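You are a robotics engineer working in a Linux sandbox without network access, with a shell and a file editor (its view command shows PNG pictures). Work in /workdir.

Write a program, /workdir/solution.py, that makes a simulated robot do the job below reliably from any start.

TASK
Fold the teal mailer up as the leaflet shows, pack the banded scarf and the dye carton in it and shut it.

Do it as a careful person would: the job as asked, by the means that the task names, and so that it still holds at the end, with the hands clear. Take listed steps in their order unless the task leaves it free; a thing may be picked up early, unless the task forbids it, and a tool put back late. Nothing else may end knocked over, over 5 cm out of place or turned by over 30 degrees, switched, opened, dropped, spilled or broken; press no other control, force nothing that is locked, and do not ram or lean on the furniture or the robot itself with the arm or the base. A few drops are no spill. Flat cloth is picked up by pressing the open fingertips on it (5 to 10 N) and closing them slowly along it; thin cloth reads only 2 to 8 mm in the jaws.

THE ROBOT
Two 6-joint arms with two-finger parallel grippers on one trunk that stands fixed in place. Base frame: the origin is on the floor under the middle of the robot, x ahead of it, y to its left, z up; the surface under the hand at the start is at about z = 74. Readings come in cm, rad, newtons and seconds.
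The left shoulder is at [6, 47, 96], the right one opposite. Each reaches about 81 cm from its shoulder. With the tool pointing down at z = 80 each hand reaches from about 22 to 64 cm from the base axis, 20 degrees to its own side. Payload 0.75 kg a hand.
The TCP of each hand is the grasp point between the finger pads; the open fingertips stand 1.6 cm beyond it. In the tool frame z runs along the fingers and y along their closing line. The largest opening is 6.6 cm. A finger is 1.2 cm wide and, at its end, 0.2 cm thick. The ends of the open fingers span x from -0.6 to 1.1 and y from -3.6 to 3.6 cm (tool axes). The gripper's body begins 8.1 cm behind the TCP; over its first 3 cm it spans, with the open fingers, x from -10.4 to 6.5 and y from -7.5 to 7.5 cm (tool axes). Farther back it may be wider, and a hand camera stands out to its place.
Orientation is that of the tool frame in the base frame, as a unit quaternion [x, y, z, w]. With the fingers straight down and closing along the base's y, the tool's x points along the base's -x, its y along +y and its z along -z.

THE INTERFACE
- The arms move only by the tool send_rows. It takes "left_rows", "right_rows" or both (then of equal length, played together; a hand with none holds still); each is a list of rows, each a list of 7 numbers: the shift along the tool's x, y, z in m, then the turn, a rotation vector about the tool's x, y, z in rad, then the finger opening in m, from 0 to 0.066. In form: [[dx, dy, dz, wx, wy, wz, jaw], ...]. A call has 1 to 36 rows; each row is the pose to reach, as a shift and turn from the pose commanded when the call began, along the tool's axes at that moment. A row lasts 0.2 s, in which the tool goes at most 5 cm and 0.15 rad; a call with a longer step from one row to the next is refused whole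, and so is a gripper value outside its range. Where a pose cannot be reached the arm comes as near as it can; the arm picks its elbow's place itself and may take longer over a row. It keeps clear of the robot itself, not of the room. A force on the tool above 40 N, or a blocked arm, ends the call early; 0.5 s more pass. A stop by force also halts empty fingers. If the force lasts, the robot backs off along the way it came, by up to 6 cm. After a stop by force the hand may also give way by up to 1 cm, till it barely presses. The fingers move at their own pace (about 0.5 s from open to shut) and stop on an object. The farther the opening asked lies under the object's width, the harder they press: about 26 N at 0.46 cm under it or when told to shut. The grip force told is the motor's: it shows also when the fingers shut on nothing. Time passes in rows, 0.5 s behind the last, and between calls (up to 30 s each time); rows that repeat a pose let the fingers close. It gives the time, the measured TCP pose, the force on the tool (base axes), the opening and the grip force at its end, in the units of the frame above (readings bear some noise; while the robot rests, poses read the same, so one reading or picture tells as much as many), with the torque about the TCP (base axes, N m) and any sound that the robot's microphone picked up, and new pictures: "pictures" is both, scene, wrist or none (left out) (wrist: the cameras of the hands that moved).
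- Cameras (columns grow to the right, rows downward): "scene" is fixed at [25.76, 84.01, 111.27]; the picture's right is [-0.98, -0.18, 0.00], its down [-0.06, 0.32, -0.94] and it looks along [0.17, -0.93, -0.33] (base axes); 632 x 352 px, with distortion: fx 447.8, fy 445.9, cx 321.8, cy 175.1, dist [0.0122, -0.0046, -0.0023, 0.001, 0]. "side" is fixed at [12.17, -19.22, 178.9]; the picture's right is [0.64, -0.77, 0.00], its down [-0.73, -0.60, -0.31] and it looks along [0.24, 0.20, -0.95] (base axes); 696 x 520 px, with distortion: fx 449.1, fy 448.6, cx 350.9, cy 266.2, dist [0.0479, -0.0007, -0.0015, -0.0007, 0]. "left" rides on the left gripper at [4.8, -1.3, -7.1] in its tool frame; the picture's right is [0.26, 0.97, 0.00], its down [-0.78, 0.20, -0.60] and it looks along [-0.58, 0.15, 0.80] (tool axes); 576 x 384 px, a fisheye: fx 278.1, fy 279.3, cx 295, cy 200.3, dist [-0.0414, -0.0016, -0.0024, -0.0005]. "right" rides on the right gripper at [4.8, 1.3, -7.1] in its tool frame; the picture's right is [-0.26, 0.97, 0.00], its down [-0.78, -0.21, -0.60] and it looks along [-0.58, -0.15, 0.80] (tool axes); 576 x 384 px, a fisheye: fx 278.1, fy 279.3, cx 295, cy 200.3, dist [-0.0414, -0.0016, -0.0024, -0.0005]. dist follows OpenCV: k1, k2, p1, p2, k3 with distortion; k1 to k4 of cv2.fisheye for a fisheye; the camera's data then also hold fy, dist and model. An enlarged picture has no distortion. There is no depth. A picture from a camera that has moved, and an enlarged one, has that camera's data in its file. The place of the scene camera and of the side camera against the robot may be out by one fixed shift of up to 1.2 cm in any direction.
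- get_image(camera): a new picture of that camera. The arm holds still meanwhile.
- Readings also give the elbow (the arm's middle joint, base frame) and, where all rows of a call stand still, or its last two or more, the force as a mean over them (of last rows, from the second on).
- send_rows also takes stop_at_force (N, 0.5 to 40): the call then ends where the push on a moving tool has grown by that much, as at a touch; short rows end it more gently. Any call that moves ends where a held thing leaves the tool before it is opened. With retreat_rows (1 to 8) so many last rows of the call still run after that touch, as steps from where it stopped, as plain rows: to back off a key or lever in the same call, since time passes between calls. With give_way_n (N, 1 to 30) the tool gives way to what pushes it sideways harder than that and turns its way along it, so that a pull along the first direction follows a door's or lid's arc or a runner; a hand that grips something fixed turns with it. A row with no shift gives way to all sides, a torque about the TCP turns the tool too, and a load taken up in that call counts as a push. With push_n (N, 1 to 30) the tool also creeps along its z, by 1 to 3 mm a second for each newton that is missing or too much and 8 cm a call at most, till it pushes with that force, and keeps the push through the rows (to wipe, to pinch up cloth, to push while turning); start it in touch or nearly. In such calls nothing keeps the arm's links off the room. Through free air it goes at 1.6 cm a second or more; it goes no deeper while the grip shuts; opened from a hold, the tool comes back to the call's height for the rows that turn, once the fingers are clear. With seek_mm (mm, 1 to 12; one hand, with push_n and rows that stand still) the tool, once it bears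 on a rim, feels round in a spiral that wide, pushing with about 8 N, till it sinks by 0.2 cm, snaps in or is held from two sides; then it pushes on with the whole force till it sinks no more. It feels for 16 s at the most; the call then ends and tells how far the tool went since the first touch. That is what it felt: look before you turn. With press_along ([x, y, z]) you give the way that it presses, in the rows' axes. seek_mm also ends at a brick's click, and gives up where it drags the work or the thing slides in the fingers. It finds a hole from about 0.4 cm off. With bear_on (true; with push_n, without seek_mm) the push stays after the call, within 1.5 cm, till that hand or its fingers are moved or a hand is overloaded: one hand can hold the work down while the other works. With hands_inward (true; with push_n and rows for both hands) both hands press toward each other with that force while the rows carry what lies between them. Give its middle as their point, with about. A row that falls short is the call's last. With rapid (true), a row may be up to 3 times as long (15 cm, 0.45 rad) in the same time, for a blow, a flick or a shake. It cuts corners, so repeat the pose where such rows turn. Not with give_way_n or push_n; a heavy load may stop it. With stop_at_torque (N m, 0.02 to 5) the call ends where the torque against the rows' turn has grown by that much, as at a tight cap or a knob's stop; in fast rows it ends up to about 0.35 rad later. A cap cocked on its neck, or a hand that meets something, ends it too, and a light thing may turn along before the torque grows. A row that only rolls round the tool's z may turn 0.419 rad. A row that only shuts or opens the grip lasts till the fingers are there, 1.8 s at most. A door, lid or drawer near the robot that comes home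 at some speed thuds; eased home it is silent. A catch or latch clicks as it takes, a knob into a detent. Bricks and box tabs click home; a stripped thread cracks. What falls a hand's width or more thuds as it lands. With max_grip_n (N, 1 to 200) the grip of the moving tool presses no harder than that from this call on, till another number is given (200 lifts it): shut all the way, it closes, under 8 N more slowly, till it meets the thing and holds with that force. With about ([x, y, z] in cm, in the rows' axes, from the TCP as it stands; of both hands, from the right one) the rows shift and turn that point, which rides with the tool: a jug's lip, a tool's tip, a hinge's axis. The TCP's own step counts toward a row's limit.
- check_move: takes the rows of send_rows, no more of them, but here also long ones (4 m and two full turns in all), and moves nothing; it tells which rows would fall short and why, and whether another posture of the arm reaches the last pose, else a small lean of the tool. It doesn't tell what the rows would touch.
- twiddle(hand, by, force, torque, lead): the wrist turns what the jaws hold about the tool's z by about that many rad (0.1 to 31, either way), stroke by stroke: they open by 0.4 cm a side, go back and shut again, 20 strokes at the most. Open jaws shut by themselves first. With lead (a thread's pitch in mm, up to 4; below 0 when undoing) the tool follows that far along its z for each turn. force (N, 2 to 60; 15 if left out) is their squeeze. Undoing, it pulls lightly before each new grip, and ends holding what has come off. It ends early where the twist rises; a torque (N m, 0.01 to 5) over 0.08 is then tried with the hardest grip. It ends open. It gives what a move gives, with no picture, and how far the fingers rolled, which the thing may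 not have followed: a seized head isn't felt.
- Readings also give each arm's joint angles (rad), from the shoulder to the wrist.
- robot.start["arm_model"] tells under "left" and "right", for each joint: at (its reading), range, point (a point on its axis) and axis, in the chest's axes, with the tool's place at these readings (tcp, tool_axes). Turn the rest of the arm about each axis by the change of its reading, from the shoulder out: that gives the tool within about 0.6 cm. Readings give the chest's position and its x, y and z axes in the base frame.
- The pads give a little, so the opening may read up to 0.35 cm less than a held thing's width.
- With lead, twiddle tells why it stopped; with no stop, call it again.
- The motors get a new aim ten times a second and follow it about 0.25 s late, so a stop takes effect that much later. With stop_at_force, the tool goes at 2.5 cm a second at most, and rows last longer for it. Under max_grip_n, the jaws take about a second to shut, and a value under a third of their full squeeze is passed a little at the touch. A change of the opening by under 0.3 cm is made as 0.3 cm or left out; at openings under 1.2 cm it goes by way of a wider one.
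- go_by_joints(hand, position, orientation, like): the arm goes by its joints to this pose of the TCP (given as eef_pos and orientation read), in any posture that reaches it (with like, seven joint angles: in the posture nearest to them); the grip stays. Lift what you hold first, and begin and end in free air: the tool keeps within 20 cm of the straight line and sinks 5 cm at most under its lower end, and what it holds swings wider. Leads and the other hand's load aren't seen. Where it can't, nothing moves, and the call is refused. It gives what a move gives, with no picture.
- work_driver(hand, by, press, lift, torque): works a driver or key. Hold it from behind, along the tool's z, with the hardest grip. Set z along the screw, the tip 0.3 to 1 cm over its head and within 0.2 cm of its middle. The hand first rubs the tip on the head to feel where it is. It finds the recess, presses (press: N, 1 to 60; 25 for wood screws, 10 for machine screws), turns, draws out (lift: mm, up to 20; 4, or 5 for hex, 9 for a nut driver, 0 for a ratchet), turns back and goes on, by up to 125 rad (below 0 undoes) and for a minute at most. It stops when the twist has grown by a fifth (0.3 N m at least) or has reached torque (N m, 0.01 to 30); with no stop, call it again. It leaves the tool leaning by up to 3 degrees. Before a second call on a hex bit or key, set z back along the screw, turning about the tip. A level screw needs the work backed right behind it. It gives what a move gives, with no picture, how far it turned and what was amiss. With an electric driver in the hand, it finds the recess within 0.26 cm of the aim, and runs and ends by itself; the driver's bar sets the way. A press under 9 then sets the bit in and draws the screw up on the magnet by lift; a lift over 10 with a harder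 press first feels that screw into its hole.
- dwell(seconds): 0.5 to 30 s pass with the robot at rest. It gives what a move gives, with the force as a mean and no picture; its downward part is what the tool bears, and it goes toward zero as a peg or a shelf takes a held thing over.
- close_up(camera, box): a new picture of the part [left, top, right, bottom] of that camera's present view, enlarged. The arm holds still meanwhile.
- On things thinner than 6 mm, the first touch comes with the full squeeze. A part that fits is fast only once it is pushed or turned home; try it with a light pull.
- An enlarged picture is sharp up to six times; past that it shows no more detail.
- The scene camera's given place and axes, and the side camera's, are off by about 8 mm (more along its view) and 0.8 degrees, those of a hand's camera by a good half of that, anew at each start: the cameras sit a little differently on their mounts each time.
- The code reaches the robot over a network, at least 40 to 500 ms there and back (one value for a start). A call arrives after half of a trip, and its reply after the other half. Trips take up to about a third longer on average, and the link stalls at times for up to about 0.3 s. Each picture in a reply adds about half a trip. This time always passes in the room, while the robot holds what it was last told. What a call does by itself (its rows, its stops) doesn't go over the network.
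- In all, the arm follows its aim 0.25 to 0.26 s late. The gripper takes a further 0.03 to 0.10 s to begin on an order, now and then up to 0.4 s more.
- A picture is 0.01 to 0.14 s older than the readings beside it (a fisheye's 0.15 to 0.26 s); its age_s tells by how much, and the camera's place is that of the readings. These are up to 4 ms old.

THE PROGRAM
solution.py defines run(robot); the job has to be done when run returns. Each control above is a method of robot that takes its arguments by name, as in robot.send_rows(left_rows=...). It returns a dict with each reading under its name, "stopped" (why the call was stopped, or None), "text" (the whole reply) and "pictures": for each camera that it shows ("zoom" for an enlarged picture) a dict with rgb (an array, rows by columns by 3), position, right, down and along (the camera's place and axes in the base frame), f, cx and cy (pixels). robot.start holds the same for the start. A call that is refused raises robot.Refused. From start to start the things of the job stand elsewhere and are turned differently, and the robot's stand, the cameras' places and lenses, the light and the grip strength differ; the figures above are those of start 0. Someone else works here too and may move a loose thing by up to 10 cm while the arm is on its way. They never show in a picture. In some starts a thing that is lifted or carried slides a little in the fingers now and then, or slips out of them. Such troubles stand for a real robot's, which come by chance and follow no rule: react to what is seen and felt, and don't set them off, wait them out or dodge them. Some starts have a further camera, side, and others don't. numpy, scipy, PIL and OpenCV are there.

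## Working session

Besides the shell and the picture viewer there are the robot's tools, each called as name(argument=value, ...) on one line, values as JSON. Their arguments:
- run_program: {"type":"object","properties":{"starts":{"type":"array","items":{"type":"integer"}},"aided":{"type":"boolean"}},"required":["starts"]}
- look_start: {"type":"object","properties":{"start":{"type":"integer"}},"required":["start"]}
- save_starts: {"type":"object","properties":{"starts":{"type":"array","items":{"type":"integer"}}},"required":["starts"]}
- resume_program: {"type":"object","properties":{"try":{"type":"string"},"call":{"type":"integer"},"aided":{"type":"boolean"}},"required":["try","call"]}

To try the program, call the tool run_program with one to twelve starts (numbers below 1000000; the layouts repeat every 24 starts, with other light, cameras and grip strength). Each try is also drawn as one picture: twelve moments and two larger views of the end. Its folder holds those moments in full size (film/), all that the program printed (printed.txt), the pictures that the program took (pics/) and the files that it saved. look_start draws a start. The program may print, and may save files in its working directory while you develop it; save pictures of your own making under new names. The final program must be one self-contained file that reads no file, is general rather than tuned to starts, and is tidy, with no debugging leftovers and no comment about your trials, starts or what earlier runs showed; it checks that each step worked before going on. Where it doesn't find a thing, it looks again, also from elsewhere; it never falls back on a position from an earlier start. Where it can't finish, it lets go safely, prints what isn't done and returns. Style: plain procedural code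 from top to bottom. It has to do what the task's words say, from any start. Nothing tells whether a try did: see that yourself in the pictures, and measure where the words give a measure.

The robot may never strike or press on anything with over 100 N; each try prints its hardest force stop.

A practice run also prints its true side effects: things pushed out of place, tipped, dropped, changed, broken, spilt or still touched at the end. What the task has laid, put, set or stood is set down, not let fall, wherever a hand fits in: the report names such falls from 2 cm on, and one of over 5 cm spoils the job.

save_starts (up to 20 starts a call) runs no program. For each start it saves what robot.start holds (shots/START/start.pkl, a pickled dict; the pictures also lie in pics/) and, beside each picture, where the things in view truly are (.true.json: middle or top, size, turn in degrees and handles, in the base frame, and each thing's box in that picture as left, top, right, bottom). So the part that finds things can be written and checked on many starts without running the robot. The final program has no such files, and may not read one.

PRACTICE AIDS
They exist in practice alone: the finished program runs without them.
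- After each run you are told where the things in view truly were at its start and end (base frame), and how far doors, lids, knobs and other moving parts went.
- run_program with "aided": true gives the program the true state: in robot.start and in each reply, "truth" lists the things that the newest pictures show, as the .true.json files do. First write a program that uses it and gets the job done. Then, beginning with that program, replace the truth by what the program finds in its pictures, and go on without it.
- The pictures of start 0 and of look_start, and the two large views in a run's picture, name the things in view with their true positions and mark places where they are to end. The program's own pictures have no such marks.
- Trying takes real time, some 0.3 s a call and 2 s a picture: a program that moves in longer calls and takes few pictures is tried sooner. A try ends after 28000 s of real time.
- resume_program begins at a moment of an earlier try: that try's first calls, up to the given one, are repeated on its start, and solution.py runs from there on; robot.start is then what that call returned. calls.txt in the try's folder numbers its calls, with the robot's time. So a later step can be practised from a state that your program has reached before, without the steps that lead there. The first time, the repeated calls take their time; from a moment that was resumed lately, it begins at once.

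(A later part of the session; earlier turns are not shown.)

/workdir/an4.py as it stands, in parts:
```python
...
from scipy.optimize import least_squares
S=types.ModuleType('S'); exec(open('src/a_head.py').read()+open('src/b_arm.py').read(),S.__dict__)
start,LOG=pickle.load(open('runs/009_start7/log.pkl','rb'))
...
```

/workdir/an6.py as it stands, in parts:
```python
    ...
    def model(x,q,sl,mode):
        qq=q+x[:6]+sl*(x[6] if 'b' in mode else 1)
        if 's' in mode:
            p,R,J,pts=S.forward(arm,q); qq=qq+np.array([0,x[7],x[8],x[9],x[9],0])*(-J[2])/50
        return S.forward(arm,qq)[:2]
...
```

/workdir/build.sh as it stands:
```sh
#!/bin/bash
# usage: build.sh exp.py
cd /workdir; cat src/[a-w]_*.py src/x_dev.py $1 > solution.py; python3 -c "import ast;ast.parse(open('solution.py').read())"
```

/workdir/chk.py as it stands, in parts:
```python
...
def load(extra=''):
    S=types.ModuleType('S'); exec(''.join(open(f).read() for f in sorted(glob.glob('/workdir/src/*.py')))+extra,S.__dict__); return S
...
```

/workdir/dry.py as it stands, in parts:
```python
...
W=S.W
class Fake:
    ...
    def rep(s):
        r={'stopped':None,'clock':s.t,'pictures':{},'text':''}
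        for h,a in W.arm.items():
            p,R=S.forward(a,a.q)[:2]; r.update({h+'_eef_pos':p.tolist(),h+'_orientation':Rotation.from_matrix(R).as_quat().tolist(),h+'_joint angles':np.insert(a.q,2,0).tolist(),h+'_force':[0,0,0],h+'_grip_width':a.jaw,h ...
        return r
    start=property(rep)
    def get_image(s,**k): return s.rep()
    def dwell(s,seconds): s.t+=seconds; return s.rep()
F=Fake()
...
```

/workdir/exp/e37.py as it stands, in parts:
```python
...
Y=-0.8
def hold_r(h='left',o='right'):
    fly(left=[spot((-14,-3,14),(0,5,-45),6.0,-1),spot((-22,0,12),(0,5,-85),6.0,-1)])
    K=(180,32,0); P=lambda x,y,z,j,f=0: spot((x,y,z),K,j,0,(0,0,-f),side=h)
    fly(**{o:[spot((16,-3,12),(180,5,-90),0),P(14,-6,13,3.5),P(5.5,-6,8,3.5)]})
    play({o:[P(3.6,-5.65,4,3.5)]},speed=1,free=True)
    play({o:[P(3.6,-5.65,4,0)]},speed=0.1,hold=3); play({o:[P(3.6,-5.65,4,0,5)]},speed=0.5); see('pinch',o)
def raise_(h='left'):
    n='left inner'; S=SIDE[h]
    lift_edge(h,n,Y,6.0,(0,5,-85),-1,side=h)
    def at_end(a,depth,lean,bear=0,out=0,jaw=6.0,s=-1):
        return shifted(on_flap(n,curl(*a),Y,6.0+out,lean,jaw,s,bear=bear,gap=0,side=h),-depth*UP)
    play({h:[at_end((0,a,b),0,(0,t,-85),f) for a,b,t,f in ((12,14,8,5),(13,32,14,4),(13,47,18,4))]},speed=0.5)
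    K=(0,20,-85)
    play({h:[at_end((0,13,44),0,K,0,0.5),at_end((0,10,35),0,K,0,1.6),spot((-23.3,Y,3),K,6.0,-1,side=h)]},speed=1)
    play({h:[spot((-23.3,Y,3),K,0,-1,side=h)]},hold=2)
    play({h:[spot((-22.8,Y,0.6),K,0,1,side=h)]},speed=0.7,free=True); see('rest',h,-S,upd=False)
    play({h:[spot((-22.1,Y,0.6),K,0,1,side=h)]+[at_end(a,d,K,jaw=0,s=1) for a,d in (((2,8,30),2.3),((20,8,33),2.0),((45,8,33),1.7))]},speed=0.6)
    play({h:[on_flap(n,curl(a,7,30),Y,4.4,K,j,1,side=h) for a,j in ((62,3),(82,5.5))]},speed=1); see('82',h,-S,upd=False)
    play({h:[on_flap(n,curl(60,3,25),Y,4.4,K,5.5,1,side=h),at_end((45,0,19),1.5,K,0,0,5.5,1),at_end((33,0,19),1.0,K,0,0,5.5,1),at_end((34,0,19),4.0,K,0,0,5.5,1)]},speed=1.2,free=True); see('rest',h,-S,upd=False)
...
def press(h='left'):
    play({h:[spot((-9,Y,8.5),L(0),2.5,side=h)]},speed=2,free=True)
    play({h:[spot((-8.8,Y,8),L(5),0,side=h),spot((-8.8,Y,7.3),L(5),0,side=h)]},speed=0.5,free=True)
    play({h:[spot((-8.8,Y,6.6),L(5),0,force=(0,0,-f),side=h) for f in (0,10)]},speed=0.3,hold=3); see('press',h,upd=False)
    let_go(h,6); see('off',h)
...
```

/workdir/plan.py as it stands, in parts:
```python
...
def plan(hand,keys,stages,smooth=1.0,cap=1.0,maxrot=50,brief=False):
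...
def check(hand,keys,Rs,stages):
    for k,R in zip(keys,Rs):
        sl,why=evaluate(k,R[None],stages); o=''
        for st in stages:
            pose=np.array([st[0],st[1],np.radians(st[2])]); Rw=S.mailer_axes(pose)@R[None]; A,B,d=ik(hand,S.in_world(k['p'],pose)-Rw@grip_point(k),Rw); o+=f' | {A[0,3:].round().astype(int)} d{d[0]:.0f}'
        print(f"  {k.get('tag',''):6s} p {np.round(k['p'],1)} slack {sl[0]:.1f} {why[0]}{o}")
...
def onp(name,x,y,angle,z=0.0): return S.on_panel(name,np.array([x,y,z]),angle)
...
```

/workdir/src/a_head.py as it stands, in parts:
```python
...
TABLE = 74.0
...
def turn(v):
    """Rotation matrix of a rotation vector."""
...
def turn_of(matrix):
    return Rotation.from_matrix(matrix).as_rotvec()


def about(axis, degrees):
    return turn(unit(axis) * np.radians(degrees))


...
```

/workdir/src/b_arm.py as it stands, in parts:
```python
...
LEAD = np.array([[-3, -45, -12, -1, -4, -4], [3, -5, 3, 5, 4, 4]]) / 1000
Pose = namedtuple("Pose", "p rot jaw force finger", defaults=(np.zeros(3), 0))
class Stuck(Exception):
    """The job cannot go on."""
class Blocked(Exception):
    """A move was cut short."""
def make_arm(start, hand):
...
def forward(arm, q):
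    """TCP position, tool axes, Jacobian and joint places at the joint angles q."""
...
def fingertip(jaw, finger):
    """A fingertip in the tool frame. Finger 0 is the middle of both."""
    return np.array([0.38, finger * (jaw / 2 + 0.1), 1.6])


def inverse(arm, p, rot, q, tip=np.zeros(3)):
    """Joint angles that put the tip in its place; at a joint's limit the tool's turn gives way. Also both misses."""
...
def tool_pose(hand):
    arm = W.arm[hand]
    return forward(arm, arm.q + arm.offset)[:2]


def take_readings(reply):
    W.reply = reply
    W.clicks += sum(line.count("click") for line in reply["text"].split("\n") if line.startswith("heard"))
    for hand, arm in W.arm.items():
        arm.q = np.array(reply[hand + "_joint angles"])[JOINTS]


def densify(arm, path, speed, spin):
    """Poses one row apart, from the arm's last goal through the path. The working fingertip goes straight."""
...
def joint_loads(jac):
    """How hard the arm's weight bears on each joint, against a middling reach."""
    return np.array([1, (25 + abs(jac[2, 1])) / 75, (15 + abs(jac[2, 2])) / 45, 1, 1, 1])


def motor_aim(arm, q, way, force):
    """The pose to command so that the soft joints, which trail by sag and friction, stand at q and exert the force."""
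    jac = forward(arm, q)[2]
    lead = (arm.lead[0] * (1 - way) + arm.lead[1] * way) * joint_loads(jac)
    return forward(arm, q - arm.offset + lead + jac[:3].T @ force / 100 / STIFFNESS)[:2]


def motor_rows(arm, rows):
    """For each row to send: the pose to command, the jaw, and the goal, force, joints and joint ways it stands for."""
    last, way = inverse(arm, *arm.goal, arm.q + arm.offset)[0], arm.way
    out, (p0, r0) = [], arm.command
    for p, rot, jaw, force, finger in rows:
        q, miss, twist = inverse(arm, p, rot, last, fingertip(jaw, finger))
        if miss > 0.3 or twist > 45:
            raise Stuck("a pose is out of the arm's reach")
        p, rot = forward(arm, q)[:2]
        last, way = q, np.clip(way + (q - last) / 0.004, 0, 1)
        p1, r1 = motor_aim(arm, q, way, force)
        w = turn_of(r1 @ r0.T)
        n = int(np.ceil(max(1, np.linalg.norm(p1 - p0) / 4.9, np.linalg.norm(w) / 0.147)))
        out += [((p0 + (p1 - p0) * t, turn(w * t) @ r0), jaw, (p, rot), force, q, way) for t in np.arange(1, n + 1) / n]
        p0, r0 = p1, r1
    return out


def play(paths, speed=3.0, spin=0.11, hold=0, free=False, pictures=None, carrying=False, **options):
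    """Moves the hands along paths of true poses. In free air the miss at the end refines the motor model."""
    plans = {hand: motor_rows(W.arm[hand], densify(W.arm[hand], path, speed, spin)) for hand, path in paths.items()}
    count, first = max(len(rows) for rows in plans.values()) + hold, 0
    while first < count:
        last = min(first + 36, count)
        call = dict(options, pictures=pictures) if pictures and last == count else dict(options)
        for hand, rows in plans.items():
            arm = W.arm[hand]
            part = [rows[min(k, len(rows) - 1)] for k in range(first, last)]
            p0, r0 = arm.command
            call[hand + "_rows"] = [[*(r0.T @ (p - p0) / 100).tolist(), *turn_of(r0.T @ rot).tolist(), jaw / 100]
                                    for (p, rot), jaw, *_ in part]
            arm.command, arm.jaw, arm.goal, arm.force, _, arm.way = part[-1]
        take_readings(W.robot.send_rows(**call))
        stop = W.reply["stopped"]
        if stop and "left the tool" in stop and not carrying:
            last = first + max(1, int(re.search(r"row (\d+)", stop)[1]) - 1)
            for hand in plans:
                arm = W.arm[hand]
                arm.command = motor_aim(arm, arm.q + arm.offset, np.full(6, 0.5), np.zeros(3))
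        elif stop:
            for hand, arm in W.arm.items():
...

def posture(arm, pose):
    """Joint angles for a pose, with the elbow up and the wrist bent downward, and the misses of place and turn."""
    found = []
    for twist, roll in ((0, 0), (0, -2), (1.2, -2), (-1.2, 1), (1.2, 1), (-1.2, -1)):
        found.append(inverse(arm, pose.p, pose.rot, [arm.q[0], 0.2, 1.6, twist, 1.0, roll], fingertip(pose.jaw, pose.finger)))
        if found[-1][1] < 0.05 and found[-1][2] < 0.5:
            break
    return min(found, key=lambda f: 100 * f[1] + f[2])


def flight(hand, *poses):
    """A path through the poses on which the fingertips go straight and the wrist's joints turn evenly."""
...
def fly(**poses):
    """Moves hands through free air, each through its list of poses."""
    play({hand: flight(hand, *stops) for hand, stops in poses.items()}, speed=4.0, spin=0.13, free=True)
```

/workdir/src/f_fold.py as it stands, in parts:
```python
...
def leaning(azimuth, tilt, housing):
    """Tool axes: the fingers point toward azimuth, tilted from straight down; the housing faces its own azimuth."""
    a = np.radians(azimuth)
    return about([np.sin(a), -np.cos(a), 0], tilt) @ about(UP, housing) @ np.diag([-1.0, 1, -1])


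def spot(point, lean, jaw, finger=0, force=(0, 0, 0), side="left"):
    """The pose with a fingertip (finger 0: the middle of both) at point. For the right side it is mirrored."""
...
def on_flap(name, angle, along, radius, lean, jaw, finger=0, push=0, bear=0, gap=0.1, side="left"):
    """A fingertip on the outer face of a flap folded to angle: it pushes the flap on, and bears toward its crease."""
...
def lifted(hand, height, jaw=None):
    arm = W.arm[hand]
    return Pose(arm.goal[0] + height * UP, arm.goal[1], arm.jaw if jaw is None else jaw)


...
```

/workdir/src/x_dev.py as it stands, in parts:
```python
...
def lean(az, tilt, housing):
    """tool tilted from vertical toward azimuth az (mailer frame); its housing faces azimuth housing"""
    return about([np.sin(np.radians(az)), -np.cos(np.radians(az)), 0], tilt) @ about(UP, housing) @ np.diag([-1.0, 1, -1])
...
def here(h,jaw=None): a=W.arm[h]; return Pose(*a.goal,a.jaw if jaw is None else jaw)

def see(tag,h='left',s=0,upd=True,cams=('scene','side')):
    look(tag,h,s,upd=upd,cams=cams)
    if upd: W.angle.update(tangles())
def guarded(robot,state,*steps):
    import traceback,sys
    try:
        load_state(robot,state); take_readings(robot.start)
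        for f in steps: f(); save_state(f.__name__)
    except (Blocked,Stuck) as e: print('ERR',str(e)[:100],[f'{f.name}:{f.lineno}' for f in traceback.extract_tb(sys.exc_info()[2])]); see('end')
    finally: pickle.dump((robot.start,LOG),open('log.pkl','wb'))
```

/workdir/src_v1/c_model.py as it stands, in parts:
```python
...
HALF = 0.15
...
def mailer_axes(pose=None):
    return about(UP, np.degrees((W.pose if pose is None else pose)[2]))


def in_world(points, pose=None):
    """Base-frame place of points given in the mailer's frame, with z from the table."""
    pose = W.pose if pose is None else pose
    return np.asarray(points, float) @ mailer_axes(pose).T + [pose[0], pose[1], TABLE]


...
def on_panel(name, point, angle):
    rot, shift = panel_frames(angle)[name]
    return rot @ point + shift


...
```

```bash
cd /workdir && ls runs/*/log.pkl | wc -l; ls runs | cut -d_ -f2 | sort | uniq -c; cat > an13.py <<'EOF'
from chk import *
S=load(); np.set_printoptions(precision=1,suppress=True,linewidth=220)
st0=pickle.load(open('shots/7/start.pkl','rb'))
st,LOG=pickle.load(open('runs/059_start7/log.pkl','rb'))
arm=S.make_arm(st0,'left')
for A,r in LOG[1:30]:
    cmd,off,lead,goal=A['left']; q=np.array(r['left_joint angles'])[S.JOINTS]
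    qc=S.inverse(arm,*cmd,q)[0]; qg=S.inverse(arm,*goal,q+off)[0]; J=S.forward(arm,q)[2].copy(); J[:3]/=100
    tau=J.T@np.r_[r['left_force'],r['left_wrist_torque']]
    print(round(r['clock']),np.degrees(q).round(),'cmd-q',(qc-q)*1000,'goal-q',(qg-off-q)*1000,'tau/K',tau/S.STIFFNESS*1000, 'fk',np.linalg.norm(S.forward(arm,q)[0]-r['left_eef_pos']).round(2))
print(lead*1000)
EOF
python3 an13.py
```

```text
52
      1 start0
      1 start17
      1 start20
     54 start7
383 [ 41.   8. 111.   1.  55. -85.] cmd-q [ 10.6  24.4 -14.2  -9.6   9.6  -6.9] goal-q [12.  22.3  0.5  0.2  1.8 -0.1] tau/K [-1.7 10.6 22.5 -1.9 28.8  3.6] fk 0.02
384 [  31.    4.  122.    4.   49. -137.] cmd-q [  4.3  -4.   -3.6 -15.1   5.4  -4.6] goal-q [  5.6  22.3  -8.3 -22.3   6.8   2.2] tau/K [  2.2  -1.4 -19.3   4.6 -29.8  -3.9] fk 0.05
392 [  31.    3.  122.    4.   49. -137.] cmd-q [  6.3  -0.   -6.6 -18.1   5.4   2.4] goal-q [  7.6  26.3 -11.3 -25.3   6.8   9.2] tau/K [ -0.3   2.6 -10.2  -1.8 -19.1  -7.2] fk 0.02
395 [  31.    3.  122.    4.   49. -137.] cmd-q [  6.3   2.   -8.6 -18.1   7.4   2.4] goal-q [  7.6  28.3 -13.3 -25.3   8.8   9.2] tau/K [  2.4   6.5  -5.9   3.4 -14.9  -3.6] fk 0.02
397 [  31.    3.  122.    4.   49. -137.] cmd-q [  6.3   2.   -8.6 -18.1   7.4   2.4] goal-q [  7.6  28.3 -13.3 -25.3   8.8   9.2] tau/K [  1.7   1.  -10.5   2.5 -18.3  -2.6] fk 0.01
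398 [  31.    3.  122.    4.   49. -137.] cmd-q [  6.3   2.   -8.6 -18.1   7.4   2.4] goal-q [  7.6  28.3 -13.3 -25.3   8.8   9.2] tau/K [  0.8   2.7  -6.9   2.4 -13.7   0.3] fk 0.01
400 [  31.    3.  122.    4.   49. -137.] cmd-q [  7.3   2.   -8.6 -18.1   7.4   2.4] goal-q [  8.6  28.3 -13.3 -25.3   8.8   9.2] tau/K [ -0.4  -0.   -9.1  -0.2 -15.5  -2.3] fk 0.03
402 [  30.   16.  129.    7.   30. -142.] cmd-q [ -0.1  24.6  -0.5 -30.5   1.3  10.2] goal-q [ -0.2  22.7  -1.7 -31.7  -0.1  16.1] tau/K [  0.5 -15.7 -11.5   1.5  -6.6  -5.1] fk 0.03
403 [  30.   19.  129.    8.   27. -144.] cmd-q [  3.1  25.4  -5.7 -43.6   9.5  29.4] goal-q [  3.3  17.5  -6.2 -38.7   8.2  29.3] tau/K [  0.8 -17.1 -12.1   1.   -7.3  -6.4] fk 0.05
408 [  31.   22.  128.    7.   27. -142.] cmd-q [ 24.2  14.9 -18.  -13.8  -5.   24.3] goal-q [ 12.6   6.7   1.2 -20.3  -3.7  15.5] tau/K [-27.4  15.9  36.2 -50.3  44.1 -34.2] fk 0.05
410 [  31.   19.  128.    6.   29. -140.] cmd-q [ 25.6 -14.  -15.7 -12.9  -1.9  15.4] goal-q [ 14.3   7.9   3.2 -20.   -0.5   6.5] tau/K [-29.9  26.9  22.5 -44.   14.9  -9.2] fk 0.02
413 [  29.   11.  130.   27.   31. -160.] cmd-q [  0.9  -4.7  -4.4 -26.   13.2  12.7] goal-q [ -4.5   6.6  -6.8 -18.1   5.9   6.6] tau/K [ -1.2   4.8 -14.8   4.7 -27.7  -5.6] fk 0.02
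415 [  22.   13.  133.   33.   29. -166.] cmd-q [  2.1  26.   -2.8 -49.7  -1.4  34.8] goal-q [  1.1  14.6  -3.3 -38.9  -6.   28.8] tau/K [ -1.5 -16.  -12.1   6.4  -4.6  -5. ] fk 0.08
416 [  18.   13.  136.   33.   28. -166.] cmd-q [  1.3   1.2  -2.4 -46.3   0.4  29.8] goal-q [  0.4  10.   -2.8 -36.5  -4.2  23.8] tau/K [ -0.6   3.9  -4.3   3.2 -12.    4.4] fk 0.02
418 [  19.   19.  136.   36.   25. -167.] cmd-q [  5.   21.6 -16.  -59.2  -1.5  48.8] goal-q [  6.5  10.6  -5.7 -48.4  -6.1  42.8] tau/K [  1.9   1.8  16.7 -11.9  24.5 -10.6] fk 0.01
424 [  30.    7.  128.   27.   35. -157.] cmd-q [ 10.3  -2.8 -19.9 -32.7  10.7  20.4] goal-q [  9.2  17.8  -3.  -22.9   3.   11.6] tau/K [-1.3 23.2 13.4 -9.9  1.4  7. ] fk 0.03
426 [  35.    9.  123.   24.   36. -149.] cmd-q [ 10.4  30.5 -17.5 -27.7   1.3  17.6] goal-q [  9.3  18.    0.1 -17.9  -0.9   8.9] tau/K [ 2.1  6.6 20.5 -9.3 32.3  3.3] fk 0.08
430 [  21.   11.  137.   32.   28. -165.] cmd-q [  3.6  23.4  -4.4 -36.4  -2.9  20.8] goal-q [  2.5  12.3  -4.8 -21.4  -5.   14.8] tau/K [ -4.6 -12.6  -5.2  -4.1   0.3 -11.5] fk 0.02
435 [  38.   11.  128.   21.   24. -146.] cmd-q [  8.9  24.5 -14.8 -32.9   5.9  22.6] goal-q [  6.7  12.1   2.2 -23.1  -1.8  13.9] tau/K [-1.   2.9 18.6 -4.9 28.3  7.7] fk 0.04
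440 [  41.   16.  125.   19.   23. -142.] cmd-q [  5.1  25.1  -6.2 -30.7   8.4  13.1] goal-q [  0.8 -17.1  -0.8 -17.6   2.7   4.4] tau/K [ 2.4 -6.3  2.9 -0.8  5.2 -5.1] fk 0.02
443 [  42.   18.  123.   18.   22. -140.] cmd-q [  8.2  25.6 -11.1 -23.6  -1.8  11.5] goal-q [ 6.1  5.6  2.9 -7.4 -3.5  2.8] tau/K [  2.   -1.2  15.3  -6.6  25.7 -11.1] fk 0.03
446 [  45.   23.  118.    4.   24. -129.] cmd-q [  5.5  25.4 -10.5  -9.2   7.1  -6.6] goal-q [  3.4  12.3   5.7   0.6  -0.7 -15.3] tau/K [ 2.6  3.2 18.6 -1.  23.8 -4.9] fk 0.04
450 [  48.   25.  112.  -11.   37. -114.] cmd-q [  1.8 -12.4   7.   -4.2  -0.3 -11.2] goal-q [  0.8   9.9   6.5   6.8  -0.4 -17.3] tau/K [  1.6   4.2 -18.   -6.  -28.2  -6.6] fk 0.06
452 [  48.   28.  113.  -11.   35. -114.] cmd-q [ 4.8 22.6 -0.3 -8.3 -1.7 -0.6] goal-q [ 3.4 -7.7 -0.2 -0.2 -2.7 -9.4] tau/K [-2.1 -6.8  5.9  0.3 17.1  2.9] fk 0.04
454 [  48.   27.  112.  -11.   36. -115.] cmd-q [  6.8 -11.1  -5.3 -13.3   3.3   4.4] goal-q [ 5.4 11.2  1.6 -2.3 -4.5 -3.6] tau/K [ 3.6 25.7 13.   6.8  3.9 -5.6] fk 0.02
457 [  48.   17.  111.  -10.   46. -116.] cmd-q [  8.8  -7.6 -16.4  -4.7  12.3  -4.4] goal-q [  7.4  14.8   0.5  10.3   4.5 -10.5] tau/K [ 1.8 21.2  9.9  5.4  0.1 -2.7] fk 0.06
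458 [  47.   17.  114.   -5.   39. -121.] cmd-q [ 6.7 27.1  1.5 -8.4  1.5 -0.6] goal-q [ 5.8 14.1  0.9  2.2  1.4 -4.7] tau/K [  4.8 -15.4 -11.2   2.3  -6.5  -1.5] fk 0.04
462 [  47.   20.  115.   -5.   37. -120.] cmd-q [ 4.7 24.7  4.2 -5.9  8.7 -4. ] goal-q [  3.8 -23.  -11.2   3.2   3.6 -10.3] tau/K [ -1.8 -10.4  -7.7  -2.   -8.8   1. ] fk 0.1
464 [  47.   17.  114.   -5.   39. -121.] cmd-q [  2.7  -9.2 -11.2  -5.1   8.9  -5.1] goal-q [ 1.8 12.4  5.7  5.7 -0.7 -8.2] tau/K [ 0.7 23.4 11.2  3.6  2.4  0.2] fk 0.07
[[  1.  -25.  -18.9  -9.8   0.7   1.9]
 [  2.1  15.    1.1 -10.9   9.6   8.8]]
```

```bash
cd /workdir && cat > an13.py <<'EOF'
from chk import *
S=load(); np.set_printoptions(precision=1,suppress=True,linewidth=220)
st0=pickle.load(open('shots/7/start.pkl','rb'))
for hand in ('left','right'):
  arm=S.make_arm(st0,hand); print(hand)
  for run in sys.argv[1:]:
    st,LOG=pickle.load(open(f'runs/{run}_start7/log.pkl','rb')); last=None
    for A,r in LOG[:14]:
        cmd,off,lead,goal=A[hand]; q=np.array(r[hand+'_joint angles'])[S.JOINTS]
        qc=S.inverse(arm,*cmd,q)[0]; qg=S.inverse(arm,*goal,q+off)[0]
        if last is None or abs(q-last).max()>0.0005 or r['stopped']: print(run,round(r['clock']),np.degrees(q).round(),'cmd-q',(qc-q)*1000,'goal-q',(qg-off-q)*1000,(r['stopped'] or '')[:30])
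        last=q
  print(lead*1000)
EOF
python3 an13.py 057 058
```

```text
leftTraceback (most recent call last):
  File "/workdir/an13.py", line 6, in <module>
    for run in sys.argv[1:]:
               ^^^
NameError: name 'sys' is not defined. Did you forget to import 'sys'?
```

```bash
cd /workdir && sed -i '1a import sys' an13.py; python3 an13.py 057 058
```

```text
left
057 339 [ 45.  24. 126.  67.  19.  80.] cmd-q [  0.4  11.2  -1.  -21.9   1.2  14.7] goal-q [  1.7  -8.5   5.6 -12.3  -2.3   8.2] 
057 341 [ 45.  24. 126.  67.  19.  80.] cmd-q [  0.4  11.2  -1.  -22.9   1.2  14.7] goal-q [  1.7  -8.5   5.6 -13.3  -2.3   8.2] 
057 343 [ 45.  24. 126.  67.  19.  80.] cmd-q [  2.4  11.2  -1.  -22.9   1.2  14.7] goal-q [  3.7  -8.5   5.6 -13.3  -2.3   8.2] 
057 346 [ 45.  24. 126.  67.  19.  80.] cmd-q [  2.4  11.2  -1.  -24.9   1.2  12.7] goal-q [  3.7  -8.5   5.6 -15.3  -2.3   6.2] stopped in row 3 (right hand):
057 349 [ 45.  24. 126.  67.  19.  80.] cmd-q [  2.4  13.2  -1.  -24.9   2.2  12.7] goal-q [  3.7  -6.5   5.6 -15.3  -1.3   6.2] stopped in row 2 (right hand):
057 351 [ 45.  24. 126.  67.  19.  80.] cmd-q [  2.4  13.2  -1.  -24.9   2.2  15.7] goal-q [  3.7  -6.5   5.6 -15.3  -1.3   9.2] 
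058 356 [ 45.  24. 126.  67.  19.  80.] cmd-q [  2.4  13.2  -1.  -24.9   2.2  15.7] goal-q [  3.7  -6.5   5.6 -15.3  -1.3   9.2] 
058 372 [ 45.  24. 126.  68.  19.  81.] cmd-q [  2.4  -4.3  -6.7 -20.9   3.5   7.4] goal-q [  3.7  -6.5   6.6 -17.3  -2.3   1.2] 
058 373 [ 45.  20. 126.  64.  20.  85.] cmd-q [  2.4 -11.1  -4.9 -25.6  11.3  13.4] goal-q [  3.7  24.    8.6 -21.8   5.5   7. ] 
058 374 [ 45.   6. 123.  37.  30. 114.] cmd-q [  5.3  -7.2 -15.5 -21.7  10.7  12.3] goal-q [  6.6  27.9   0.4 -17.9   4.9   5.8] 
[[ -1.3 -40.4 -15.8  -3.8  -1.4  -6.8]
 [ -1.4   2.5   5.3   7.2   5.8   6.4]]
right
057 339 [  55.   40.   80.   12.   43. -137.] cmd-q [  6.2  14.6 -12.2   1.9 -10.5   3.4] goal-q [ 2.4  7.2 -1.9 -0.2 -6.5  8.2] 
057 341 [  57.   47.   72.    6.   49. -131.] cmd-q [  4.4   3.3 -19.1  -6.2  12.1  11. ] goal-q [ 0.7  5.7 -5.4 -9.5  4.4 15.9] 
057 343 [  59.   53.   59.   -3.   65. -125.] cmd-q [  6.    4.5 -12.   -1.2   5.    1.8] goal-q [ 2.2  6.9  1.1 -4.5 -2.7  6.7] 
057 346 [  59.   53.   60.   -3.   65. -124.] cmd-q [ -1.  -41.2  -0.4   0.6  -7.1   1.2] goal-q [ 0.2  7.1  0.1 -2.7 -1.2  2.5] stopped in row 3 (right hand):
057 346 [  59.   53.   60.   -3.   64. -124.] cmd-q [ -1.  -41.2  -5.3   3.6   2.9   1.2] goal-q [ 0.2  7.1 -4.9  0.3  8.8  2.5] 
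057 349 [  59.   52.   61.   -3.   64. -124.] cmd-q [ -0.1 -47.1  -1.1   3.5  -1.6   2.2] goal-q [ 2.7  1.1 -0.6  0.1  4.3  0.6] stopped in row 2 (right hand):
057 350 [  59.   52.   61.   -3.   64. -124.] cmd-q [ -0.1 -47.1  -1.1   1.5  -1.6   2.2] goal-q [ 2.7  1.1 -0.6 -1.9  4.3  0.6] 
057 351 [  59.   52.   61.   -3.   64. -124.] cmd-q [ -3.7 -50.    3.1   0.2  -0.9  -2.6] goal-q [-0.9 -2.   3.6 -3.1  5.  -4.1] 
057 353 [  59.   53.   61.   -3.   63. -125.] cmd-q [-1.  24.4 -5.3  5.3 -0.9  1.1] goal-q [ 0.1  2.4 -0.7 -0.7  4.   3. ] 
057 355 [  59.   54.   61.   -3.   64. -124.] cmd-q [  0.  -58.7 -10.    0.8   3.6  -2.6] goal-q [  1.1 -16.1   3.   -2.5  -3.2  -1.4] 
058 356 [  59.   54.   61.   -3.   64. -124.] cmd-q [  0.  -58.7 -10.    0.8   3.6  -2.6] goal-q [  1.1 -16.1   3.   -2.5  -3.2  -1.4] 
058 357 [  59.   48.   59.   -3.   72. -125.] cmd-q [  0.  -60.8 -10.1   5.5  -0.9 -11.1] goal-q [  1.1 -12.7   3.4   3.6  -8.6 -12.7] 
058 359 [  58.   45.   66.    0.   63. -127.] cmd-q [-1.3 -4.5 -4.2  3.9  0.3 -3.2] goal-q [ 1.5 -2.  -3.7  0.5  6.2  0.5] 
058 362 [  58.   45.   66.    0.   62. -127.] cmd-q [-0.7 21.3  0.4  4.4 -1.3 -2.7] goal-q [ 1.5  4.9 -4.8  0.2  0.3  1.3] 
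058 364 [  58.   45.   66.    0.   62. -127.] cmd-q [-0.7 40.8  7.6  5.3  2.4 -2.7] goal-q [ 1.5  4.9 -4.8  0.2  2.4  1.3] 
058 367 [  58.   45.   66.    0.   62. -127.] cmd-q [-0.7 60.3 14.8  4.1  6.2 -2.7] goal-q [ 1.5  4.9 -4.8 -1.8  4.4  1.3] 
058 369 [  58.   44.   66.    0.   63. -127.] cmd-q [  1.3 -50.4 -25.8   2.   12.4  -1.4] goal-q [  3.5   2.8 -13.5  -1.3   8.1   2.2] 
058 370 [  58.   42.   65.    0.   67. -127.] cmd-q [  1.3 -41.1 -41.4   5.4  17.5  -4.4] goal-q [  3.5  12.2 -29.    2.   13.2  -0.9] 
058 372 [  58.   41.   65.    0.   67. -127.] cmd-q [  1.3 -39.1 -38.4   5.4  16.5  -4.4] goal-q [  3.5  14.2 -26.    2.   12.2  -0.9] 
058 374 [  58.   41.   65.    0.   67. -127.] cmd-q [  1.3 -39.1 -36.4   5.4  14.5  -4.4] goal-q [  3.5  14.2 -24.    2.   10.2  -0.9] 
[[ -2.2 -49.2 -12.1   3.3  -3.4  -3.5]
 [  3.7  -3.   -2.    3.4   4.3  -4.8]]
```

```bash
cd /workdir && python3 - <<'EOF'
s=open('src/b_arm.py').read()
a=s.index("def motor_rows("); b=s.index("def posture(")
s=s[:a]+'''def motor_rows(arm, rows):
    """For each pose: what to command, the jaw, and the goal, force, joints and joint ways that this stands for."""
    last, way, out = inverse(arm, *arm.goal, arm.q + arm.offset)[0], arm.way, []
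    for p, rot, jaw, force, finger in rows:
        q, miss, twist = inverse(arm, p, rot, last, fingertip(jaw, finger))
        if miss > 0.3 or twist > 45:
            raise Stuck("a pose is out of the arm's reach")
        last, way = q, np.clip(way + (q - last) / 0.004, 0, 1)
        out.append((motor_aim(arm, q, way, force), jaw, forward(arm, q)[:2], force, q, way))
    return out


def next_call(plans, first, count):
    """The rows of one call, from step first of the plans on, and the step that each row belongs to."""
    call, steps = {hand + "_rows": [] for hand in plans}, []
    origin = {hand: W.arm[hand].command for hand in plans}
    for k in range(first, count):
        moves = {}
        for hand, rows in plans.items():
            (p0, r0), step = W.arm[hand].command, rows[min(k, len(rows) - 1)]
            moves[hand] = p0, r0, step[0][0] - p0, turn_of(step[0][1] @ r0.T), step
        parts = int(max(max(np.linalg.norm(d) / 4.9, np.linalg.norm(w) / 0.147) for _, _, d, w, _ in moves.values())) + 1
        if len(steps) + parts > 36:
            break
        steps += [k] * parts
        for hand, (p0, r0, d, w, step) in moves.items():
            arm, (p, rot) = W.arm[hand], origin[hand]
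            arm.command, arm.jaw, arm.goal, arm.force, _, arm.way = step
            call[hand + "_rows"] += [[*(rot.T @ (p0 + d * t - p) / 100).tolist(), *turn_of(rot.T @ turn(w * t) @ r0).tolist(),
                                      float(arm.jaw) / 100] for t in np.arange(1, parts + 1) / parts]
    return call, steps


def play(paths, speed=3.0, spin=0.11, hold=0, free=False, carrying=False, **options):
    """Moves the hands along paths of true poses. In free air the miss at the end refines the motor model."""
    plans = {hand: motor_rows(W.arm[hand], densify(W.arm[hand], path, speed, spin)) for hand, path in paths.items()}
    count, first = max(len(rows) for rows in plans.values()) + hold, 0
    while first < count:
        call, steps = next_call(plans, first, count)
        take_readings(W.robot.send_rows(**call, **options))
        first, stop = steps[-1] + 1, W.reply["stopped"]
        if not stop:
            continue
        for arm in W.arm.values():
            arm.command, arm.lost = motor_aim(arm, arm.q + arm.offset, np.full(6, 0.5), np.zeros(3)), True
        if carrying or "left the tool" not in stop:
            for hand, arm in W.arm.items():
                arm.goal, arm.force, arm.way = tool_pose(hand), np.zeros(3), np.full(6, 0.5)
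            raise Blocked(stop)
        first = steps[min(int(re.search(r"row (\\d+)", stop)[1]), len(steps)) - 1]
        for hand, arm in W.arm.items():
            plans.setdefault(hand, motor_rows(arm, [Pose(*arm.goal, arm.jaw, arm.force)]))
    for hand in paths if free else ():
        arm, rows = W.arm[hand], plans[hand]
        q = rows[-1][4]
        if np.linalg.norm(tool_pose(hand)[0] - arm.goal[0]) > 1.5:
            arm.lost = True
        if not arm.lost:
            miss = np.clip(q - arm.q - arm.offset, -0.015, 0.015) / joint_loads(forward(arm, q)[2])
            moved = np.abs(q - rows[max(0, len(rows) - 4)][4]) > 0.004
            arm.lead = np.clip(arm.lead + 0.4 * miss * moved * [arm.way == 0, arm.way == 1], LEAD - 0.02, LEAD + 0.02)


def anchor(hand):
    """After a stop the robot's aim is only roughly known. This sets it outright; the hand must be in free air."""
    arm = W.arm[hand]
    take_readings(W.robot.go_by_joints(hand=hand, position=arm.command[0].tolist(), like=W.reply[hand + "_joint angles"],
                                       orientation=Rotation.from_matrix(arm.command[1]).as_quat().tolist()))
    arm.lost = False


'''+s[b:]
s=s.replace('''    play({hand: flight(hand''','''    for hand in poses:
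        if W.arm[hand].lost and tool_pose(hand)[0][2] > TABLE + 9:
            anchor(hand)
    play({hand: flight(hand''')
open('src/b_arm.py','w').write(s)
s=open('dry.py').read()
s=s.replace("    def get_image(s,**k): return s.rep()","    def get_image(s,**k): return s.rep()\n    go_by_joints=close_up=get_image")
open('dry.py','w').write(s)
s=open('exp/e37.py').read()
s=s.replace("def hold_r(h='left',o='right'):\n","def hold_r(h='left',o='right'):\n    for a in W.arm.values(): a.lost=True; a.lead=LEAD.copy()\n")
s=s.replace("    K=(0,20,-85)\n","    K=(0,20,-85); print('top',W.reply[h+'_finger_force'])\n")
open('exp/e37.py','w').write(s)
EOF
./build.sh exp/e37.py; python3 dry.py | grep -v gives
```

```text
bite 3
top 3
guarded:690 latch:729 :: l HAND 3.7
time 85
```

resume_program(try="058_start7", call=243, aided=true)

```text
start 7: the program ran to its end; ended at 467 s after 58 calls; force stops 0; side effects: order box front is still touched; picture: runs/060_start7/film.png
truly, at the start (base frame, cm): teal mailer middle [35.8, 9.8, 74.1], turned -86.0 degrees; banded scarf middle [40.0, -25.9, 75.8], turned 88.0 degrees; teal mailer inside top [36.2, 9.9, 74.3], turned -86.0 degrees; dye carton middle [49.9, -26.9, 75.8], turned 79.0 degrees; teal mailer left outer wall middle [34.9, 22.3, 74.1], turned to -0.0 degrees (shut 90.0, open 0.0); teal mailer left back ear middle [43.6, 21.9, 74.1], turned to 0.0 degrees (shut 90.0, open 0.0); teal mailer back wall middle [44.6, 10.5, 74.1], turned to -0.0 degrees (shut 90.0, open 0.0); teal mailer left wall top middle [34.6, 25.8, 74.1], turned to 0.0 degrees (shut 90.0, open 0.0); teal mailer left front ear middle [26.3, 20.6, 74.1], turned to -0.0 degrees (shut 90.0, open 0.0); teal mailer front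 wall middle [27.1, 9.2, 74.1], turned to 0.0 degrees (shut 90.0, open 0.0); teal mailer left inner wall middle [34.4, 29.2, 74.1], turned to 0.0 degrees (shut 90.0, open 0.0); teal mailer left lid wing middle [52.5, 21.6, 74.1], turned to 0.0 degrees (shut 90.0, open 0.0); teal mailer lid middle [53.2, 11.1, 74.1], turned to -0.0 degrees (shut 90.0, open 0.0); goods board middle [45.0, -26.4, 74.4], turned 84.0 degrees; teal mailer right back ear middle [45.3, -1.0, 74.1], turned to 0.0 degrees (shut 90.0, open 0.0); teal mailer right outer wall middle [36.7, -2.6, 74.1], turned to -0.0 degrees (shut 90.0, open 0.0)
truly, at the end (base frame, cm): teal mailer middle [36.6, 10.1, 74.2], turned -86.0 degrees; banded scarf middle [40.0, -25.9, 75.8], turned 88.0 degrees; teal mailer inside top [37.0, 10.1, 74.3], turned -86.0 degrees; dye carton middle [49.9, -26.9, 75.8], turned 79.0 degrees; teal mailer front wall middle [31.0, 9.7, 77.3], turned to 89.8 degrees (shut 90.0, open 0.0); teal mailer right front ear middle [34.1, 0.9, 77.2], turned to 89.5 degrees (shut 90.0, open 0.0); teal mailer right inner wall middle [37.2, 1.5, 77.4], turned to 92.9 degrees (shut 90.0, open 0.0); teal mailer right wall top middle [37.3, 1.1, 80.5], turned to 86.4 degrees (shut 90.0, open 0.0); teal mailer right outer wall middle [37.3, 0.8, 77.3], turned to 89.6 degrees (shut 90.0, open 0.0); teal mailer left lid wing middle [41.3, 21.0, 86.0], turned to -0.6 degrees (shut 90.0, open 0.0); teal mailer left wall top middle [35.9, 19.1, 80.5], turned to 85.3 degrees (shut 90.0, open 0.0); teal mailer right back ear middle [40.4, 1.3, 77.1], turned to 89.5 degrees (shut 90.0, open 0.0); teal mailer left inner wall middle [36.0, 18.7, 77.4], turned to 94.0 degrees (shut 90.0, open 0.0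); teal mailer left outer wall middle [35.9, 19.4, 77.3], turned to 89.6 degrees (shut 90.0, open 0.0); teal mailer left front ear middle [32.8, 18.9, 77.2], turned to 89.6 degrees (shut 90.0, open 0.0); teal mailer lid middle [42.1, 10.5, 86.0], turned to 0.1 degrees (shut 90.0, open 0.0)
truly, parts that move: teal mailer left outer wall turns from 90 (shut) to 0 (open) degrees: -0 at the start, -0 to 90.7 on the way, 89.6 at the end; teal mailer left back ear turns from 90 (shut) to 0 (open) degrees: 0 at the start, 0 to 122.3 on the way, 89.5 at the end; teal mailer back wall turns from 90 (shut) to 0 (open) degrees: -0 at the start, -0 to 90.9 on the way, 90.9 at the end; teal mailer left wall top turns from 90 (shut) to 0 (open) degrees: 0 at the start, -0.9 to 97.5 on the way, 85.3 at the end; teal mailer left front ear turns from 90 (shut) to 0 (open) degrees: -0 at the start, -0 to 101.6 on the way, 89.6 at the end; teal mailer front wall turns from 90 (shut) to 0 (open) degrees: 0 at the start, 0 to 90.5 on the way, 89.8 at the end; teal mailer left inner wall turns from 90 (shut) to 0 (open) degrees: 0 at the start, 0 to 109.3 on the way, 94 at the end; teal mailer left lid wing turns from 90 (shut) to 0 (open) degrees: 0 at the start, -0.7 to 0 on the way, -0.6 at the end
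  TEXT 6.39 times; it has an f, cx and cy of its own
[402] pinch gf 33.3 r:tip [ 3.3 -5.7  4. ] F [ 9. -6. 15.] g 0.19 back=88 front=90 lfe=92 rbe=90 rfe=90 ri=93 ro=90 rt=87 | M [-0.2  0. ] yaw 0  
STATE hold_r clock 401.8
bite 5.3
top 1.1
[420] rest gf 22.0 l:tip [-22.8  -0.9   0.6] F [-4. -5.  4.] g 0.0 back=88 front=90 lfe=92 li=7 lt=7 rbe=90 rfe=90 ri=93 ro=90 rt=87 | M [0.1 0.1] yaw -1  
[428] 82 gf 0.1 l:tip [-8.4 -0.8 11.1] F [-7. -6.  4.] g 5.55 back=88 front=90 lbe=90 lfe=92 li=23 lo=70 lt=33 rbe=90 rfe=90 ri=93 ro=90 rt=87 | M [0.  0.2] yaw -1  
[432] rest gf 0.0 l:tip [-18.8  -0.6   4.9] F [-3.  3.  6.] g 5.52 back=88 front=90 lbe=90 lfe=92 li=29 lt=39 rbe=90 rfe=90 ri=93 ro=90 rt=87 | M [0.  0.2] yaw -1  
STATE raise_ clock 432.1
[437] 90 gf 0.0 l:tip [-9.1 -0.8  7.8] F [-7. -6.  3.] g 5.55 back=88 front=90 lbe=90 lfe=92 li=24 lo=76 lt=49 rbe=90 rfe=90 ri=93 ro=90 rt=87 | M [0.  0.2] yaw -1  
[442] 210 gf 1.1 l:tip [-8.4 -0.8  6.4] F [-8. -4. 21.] g 2.94 back=88 front=90 lbe=91 lfe=93 li=26 lo=78 lt=84 rbe=90 rfe=90 ri=93 ro=90 rt=87 | M [0.  0.2] yaw -1  
[445] 235 gf 12.0 l:tip [-7.3 -0.8  6.3] F [-19. -14.  24.] g 2.08 back=91 front=90 lbe=122 lfe=102 li=24 lo=91 lt=83 rbe=90 rfe=90 ri=93 ro=90 rt=86 | M [0.  0.2] yaw -1  
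STATE roll clock 445.0
[448] 233 gf 0.9 l:tip [-5.7 -0.9  2.9] F [-7. -4.  4.] g 3.75 back=91 front=90 lbe=90 lfe=90 li=45 lo=89 lt=98 rbe=90 rfe=90 ri=93 ro=90 rt=86 | M [0.  0.2] yaw -1  
[452] shut gf 8.0 l:tip [-8.4 -0.8  2.5] F [10.  5. -6.] g 0.9 back=91 front=90 lbe=90 lfe=90 li=109 lo=90 lt=71 rbe=90 rfe=90 ri=93 ro=90 rt=86 | M [0.  0.2] yaw -1  
  TEXT heard: click, click
[454] down gf 9.2 l:tip [-8.5 -0.8  1.2] F [ 2.  2. 13.] g 0.93 back=91 front=90 lbe=90 lfe=90 li=99 lo=90 lt=81 rbe=90 rfe=90 ri=93 ro=90 rt=86 | M [0.  0.2] yaw -1  
[457] open gf 0.2 l:tip [-7.6 -0.8  1.6] F [ 5.  4. -6.] g 2.48 back=91 front=90 lbe=90 lfe=90 li=98 lo=90 lt=81 rbe=90 rfe=90 ri=93 ro=90 rt=86 | M [0.  0.2] yaw -1  
STATE latch clock 456.6
[464] press gf 24.8 l:tip [-8.8 -0.8  6.6] F [-1. -0. 27.] g 0.0 back=91 front=90 lbe=90 lfe=90 li=95 lo=90 lt=84 rbe=90 rfe=90 ri=93 ro=90 rt=86 | M [0.  0.2] yaw -1  
[467] off gf 24.5 l:tip [-8.8 -0.7 12.6] F [-0. -0. -7.] g 0.0 back=91 front=90 lfe=90 li=94 lo=90 lt=85 rbe=90 rfe=90 ri=93 ro=90 rt=86 | M [0.  0.2] yaw -1  
STATE press clock 466.8
```

```bash
cd /workdir && cat > p5.py <<'EOF'
from plan import *
BOX={'front':90,'back':90}
for s in ('left','right'): BOX.update({s+' outer':90,s+' top':90,s+' inner':90,s+' front ear':90,s+' back ear':90})
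def key(n,x,y,A,jaw,s,**k): return dict(p=onp(n,x,y,{**BOX,**A},-0.15),jaw=jaw,s=s,angle={**BOX,**A},tag=str(A.get(n)),**k)
if __name__=='__main__':
  for name,ST in (('left',[(36,4,-90),(36,14,-90)]),('right',[(36,-4,-90),(36,-14,-90)])):
    print(name,'wing'); plan('left',[key('left wing',-8.22-4.2,11.96+5.5,{'left wing':a,'tuck':60*(name=='left')},0,0) for a in (-25,0,30,60,90,120,140,160)],ST)
    print(name,'holder')
    for az,t,ho in ((0,50,180),(0,50,0),(0,35,180),(0,35,0),(0,65,0),(0,65,180),(20,45,0)):
        check('left',[dict(p=np.array([-9.1,-1.8,6.65]),jaw=5,both=True,angle={**BOX,'left wing':90,'lid':l,'tuck':60},tag=f'{az},{t},{ho}') for l in (0,)],[S.lean(az,t,ho)],ST)
  print('tuck side pinch')
  for az,t in ((0,90),):
   for ho0 in (0,180):
    for a in (0,60,120):
        A={**BOX,'tuck':a}; R=S.about([1,0,0],a)@S.lean(az,t,ho0)
        check('left',[dict(p=onp('tuck',-5.7,22.86+2.6,A,0.15),jaw=0.3,both=True,angle=A,skip=('tuck',),tag=f'{ho0} {a}')],[R],[(36,4,-90),(36,14,-90)])
EOF
python3 p5.py
```

```text
left wing
  -25    p [-11.9   7.7  12. ] lean(15.0, 75.0, -90.0) slack 3.1 f+/lw q456 [115  62  99] [100  70  99]
  0      p [-12.4   6.   12. ] lean(15.0, 75.0, -90.0) slack 3.0 f+/lw q456 [116  63  96] [100  70  96]
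  30     p [-12.    3.8  12. ] lean(15.0, 75.0, -90.0) slack 3.5 f+/lw q456 [120  64  93] [102  71  93]
  60     p [-10.6   2.2  12. ] lean(15.0, 75.0, -90.0) slack 4.4 f+/lw q456 [124  63  91] [105  70  90]
  90     p [-8.5  1.5 12. ] lean(15.0, 75.0, -90.0) slack 5.1 housing/bench q456 [128  62  91] [110  69  89]
  120    p [-6.4  1.9 12. ] lean(15.0, 75.0, -90.0) slack 4.9 cam/lid q456 [131  60  92] [114  68  90]
  140    p [-5.2  2.7 12. ] lean(15.0, 75.0, -90.0) slack 3.5 cam/lid q456 [131  58  93] [116  67  92]
  160    p [-4.4  3.9 12. ] lean(15.0, 75.0, -90.0) slack 1.2 f+/lw q456 [130  57  95] [116  65  93]
left holder
  0,50,180 p [-9.1 -1.8  6.6] slack 3.9 housing/table | [93 41 39] d33 | [83 48 32] d29
  0,50,0 p [-9.1 -1.8  6.6] slack 2.6 housing/tuck | [  92   41 -139] d33 | [  83   48 -146] d29
  0,35,180 p [-9.1 -1.8  6.6] slack 0.3 cam/lw | [63 31 74] d35 | [63 37 58] d30
  0,35,0 p [-9.1 -1.8  6.6] slack 0.4 housing/tuck | [  61   31 -104] d36 | [  62   37 -120] d31
  0,65,0 p [-9.1 -1.8  6.6] slack 3.2 cam/table | [ 106   57 -158] d32 | [  91   64 -162] d29
  0,65,180 p [-9.1 -1.8  6.6] slack 0.0 housing/table | [107  58  21] d32 | [91 64 16] d29
  20,45,0 p [-9.1 -1.8  6.6] slack 4.1 housing/tuck | [ 119   23 -163] d30 | [ 108   33 -168] d25
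right wing
  -25    p [-11.9   7.7  12. ] lean(60.0, 67.5, -135.0) slack 3.9 f-/lw q456 [-143   40  -35] [-122   36  -54]
  0      p [-12.4   6.   12. ] lean(60.0, 67.5, -135.0) slack 3.1 f-/lw q456 [-142   42  -35] [-122   38  -53]
  30     p [-12.    3.8  12. ] lean(60.0, 67.5, -135.0) slack 2.7 f-/lw q456 [-138   44  -36] [-119   39  -53]
  60     p [-10.6   2.2  12. ] lean(60.0, 67.5, -135.0) slack 3.1 f+/lw q456 [-133   45  -38] [-115   41  -56]
  90     p [-8.5  1.5 12. ] lean(60.0, 67.5, -135.0) slack 3.7 f+/lw q456 [-128   44  -41] [-110   41  -60]
  120    p [-6.4  1.9 12. ] lean(60.0, 67.5, -135.0) slack 4.2 housing/bench q456 [-125   43  -45] [-106   40  -65]
  140    p [-5.2  2.7 12. ] lean(60.0, 67.5, -135.0) slack 3.1 housing/front q456 [-124   42  -47] [-104   39  -68]
  160    p [-4.4  3.9 12. ] lean(60.0, 67.5, -135.0) slack 1.5 housing/lo q456 [-124   40  -49] [-103   38  -71]
right holder
  0,50,180 p [-9.1 -1.8  6.6] slack 3.9 housing/table | [95 35 49] d38 | [86 29 68] d45
  0,50,0 p [-9.1 -1.8  6.6] slack 2.6 housing/tuck | [  93   35 -129] d38 | [  83   29 -110] d45
  0,35,180 p [-9.1 -1.8  6.6] slack 0.3 cam/lw | [55 29 90] d41 | [ 40  32 114] d48
  0,35,0 p [-9.1 -1.8  6.6] slack 0.4 housing/tuck | [ 53  29 -87] d41 | [ 38  32 -64] d49
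  0,65,0 p [-9.1 -1.8  6.6] slack 3.2 cam/table | [ 114   51 -153] d37 | [ 116   41 -143] d43
  0,65,180 p [-9.1 -1.8  6.6] slack 0.0 housing/table | [114  51  26] d36 | [117  42  36] d43
  20,45,0 p [-9.1 -1.8  6.6] slack 4.1 housing/tuck | [ 117   15 -152] d36 | [  75    8 -103] d44
tuck side pinch
  0 0    p [-5.7  5.7 20. ] slack -0.7 cam/lw | [ 109   76 -145] d39 | [  98   85 -147] d36
  0 60   p [-5.7  3.4 18.7] slack -1.3 cam/lw | [112  77 149] d37 | [ 99  85 147] d34
  0 120  p [-5.7  3.4 16.1] slack -0.7 f-/lw | [113  79  85] d37 | [99 86 83] d34
  180 0  p [-5.7  5.7 20. ] slack 1.3 housing/lw | [110  76  34] d39 | [98 85 32] d36
  180 60 p [-5.7  3.4 18.7] slack 0.1 f+/lw | [112  77 -31] d37 | [ 99  86 -32] d34
  180 120 p [-5.7  3.4 16.1] slack -0.8 f+/lw | [112  78 -93] d38 | [ 99  86 -96] d35
```

```bash
cd /workdir && tail -2 runs/060_start7/calls.txt; cat > exp/e38.py <<'EOF'
def unpinch(o='right',h='left'):
    play({o:[here(o,3.5)]},hold=2)
    play({o:[spot(p,(180,32,0),3.5,side=h) for p in ((5.5,-5.8,8),(14,-6,14))]},free=True)
    fly(**{o:[spot((-17,-6,13),(0,40,100),5,side=o)]})
def brace(h):
    K=(0,50,180); P=lambda x,z,f=0: spot((x,-1.6,z),K,5.0,0,(0,0,-f),side=h)
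    fly(**{h:[P(-17,12),P(-10,9)]})
    play({h:[P(-8.85,7.6)]},speed=0.7,free=True)
    play({h:[P(-8.85,7.0),P(-8.85,7.0,6)]},speed=0.4); see('brace',h)
def unbrace(h):
    play({h:[lifted(h,0),lifted(h,1)]},speed=1); play({h:[spot((-17,-2,12),(0,50,180),5.0,side=h)]},free=True)
def wing(h):
    n='left wing'; K=(15,72,-90)
    at_=lambda a,r=4.2,push=0,gap=0.4: on_flap(n,a,11.96+5.5,r,K,0,push=push,gap=gap,side=h)
    out=at_(-14,8)
    fly(**{h:[spot((-21,2,13),K,0,side=h),out]})
    play({h:[at_(-22)]},speed=1.5,free=True)
    play({h:[at_(a,push=1) for a in (0,30,60,90)]},speed=1); see('w90',h,upd=False)
    play({h:[at_(a,push=1,gap=g) for a,g in ((120,0.3),(140,0.2),(158,0.1))]},speed=1,hold=5); see('w158',h,upd=False)
    play({h:[at_(a) for a in (140,120,90,60)]+[spot((-18,0,13),K,0,side=h)]},speed=1.5); W.angle[h+' wing']=90; see('wing',h)
def rwing():
    unpinch(); fly(left=[spot((-17,-4,14),(0,25,-45),0)]); brace('left'); wing('right'); unbrace('left'); brace('right')
def tuck(h='left'):
    def at_(a,jaw,back=0):
        rot=about([1,0,0],a)@leaning(0,60,180); p=on_panel('tuck',np.array([-5.2,22.86+3.0,HALF]),{**W.angle,'tuck':a,'lid':0})-back*rot[:,2]
        return Pose(in_world(p-rot@fingertip(jaw,0)),mailer_axes()@rot,jaw)
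    fly(left=[at_(0,3.5,8),at_(0,3.5,4)])
    play({h:[at_(0,3.5)]},speed=1,free=True); play({h:[at_(0,0)]},hold=2); see('tp',h,upd=False)
    play({h:[at_(a,0) for a in range(20,121,20)]},speed=1,hold=3); see('t120',h,upd=False)
    play({h:[at_(a,0) for a in (100,80,66)]},speed=1.5); play({h:[at_(66,3)]},hold=2); play({h:[at_(66,3,9)]},free=True); W.angle['tuck']=66; see('tuck',h)
def lwing(): wing('left')
def run(robot): guarded(robot,'/workdir/runs/060_start7/press.state',rwing,tuck,lwing)
EOF
./build.sh exp/e38.py; python3 dry.py
```

```text
300 467.0 s get_image
301 467.3 s get_image
guarded:690 rwing:714 wing:709 :: r f-/rw -0.1
guarded:690 lwing:723 wing:709 :: l f+/lw -0.1
time 84
```

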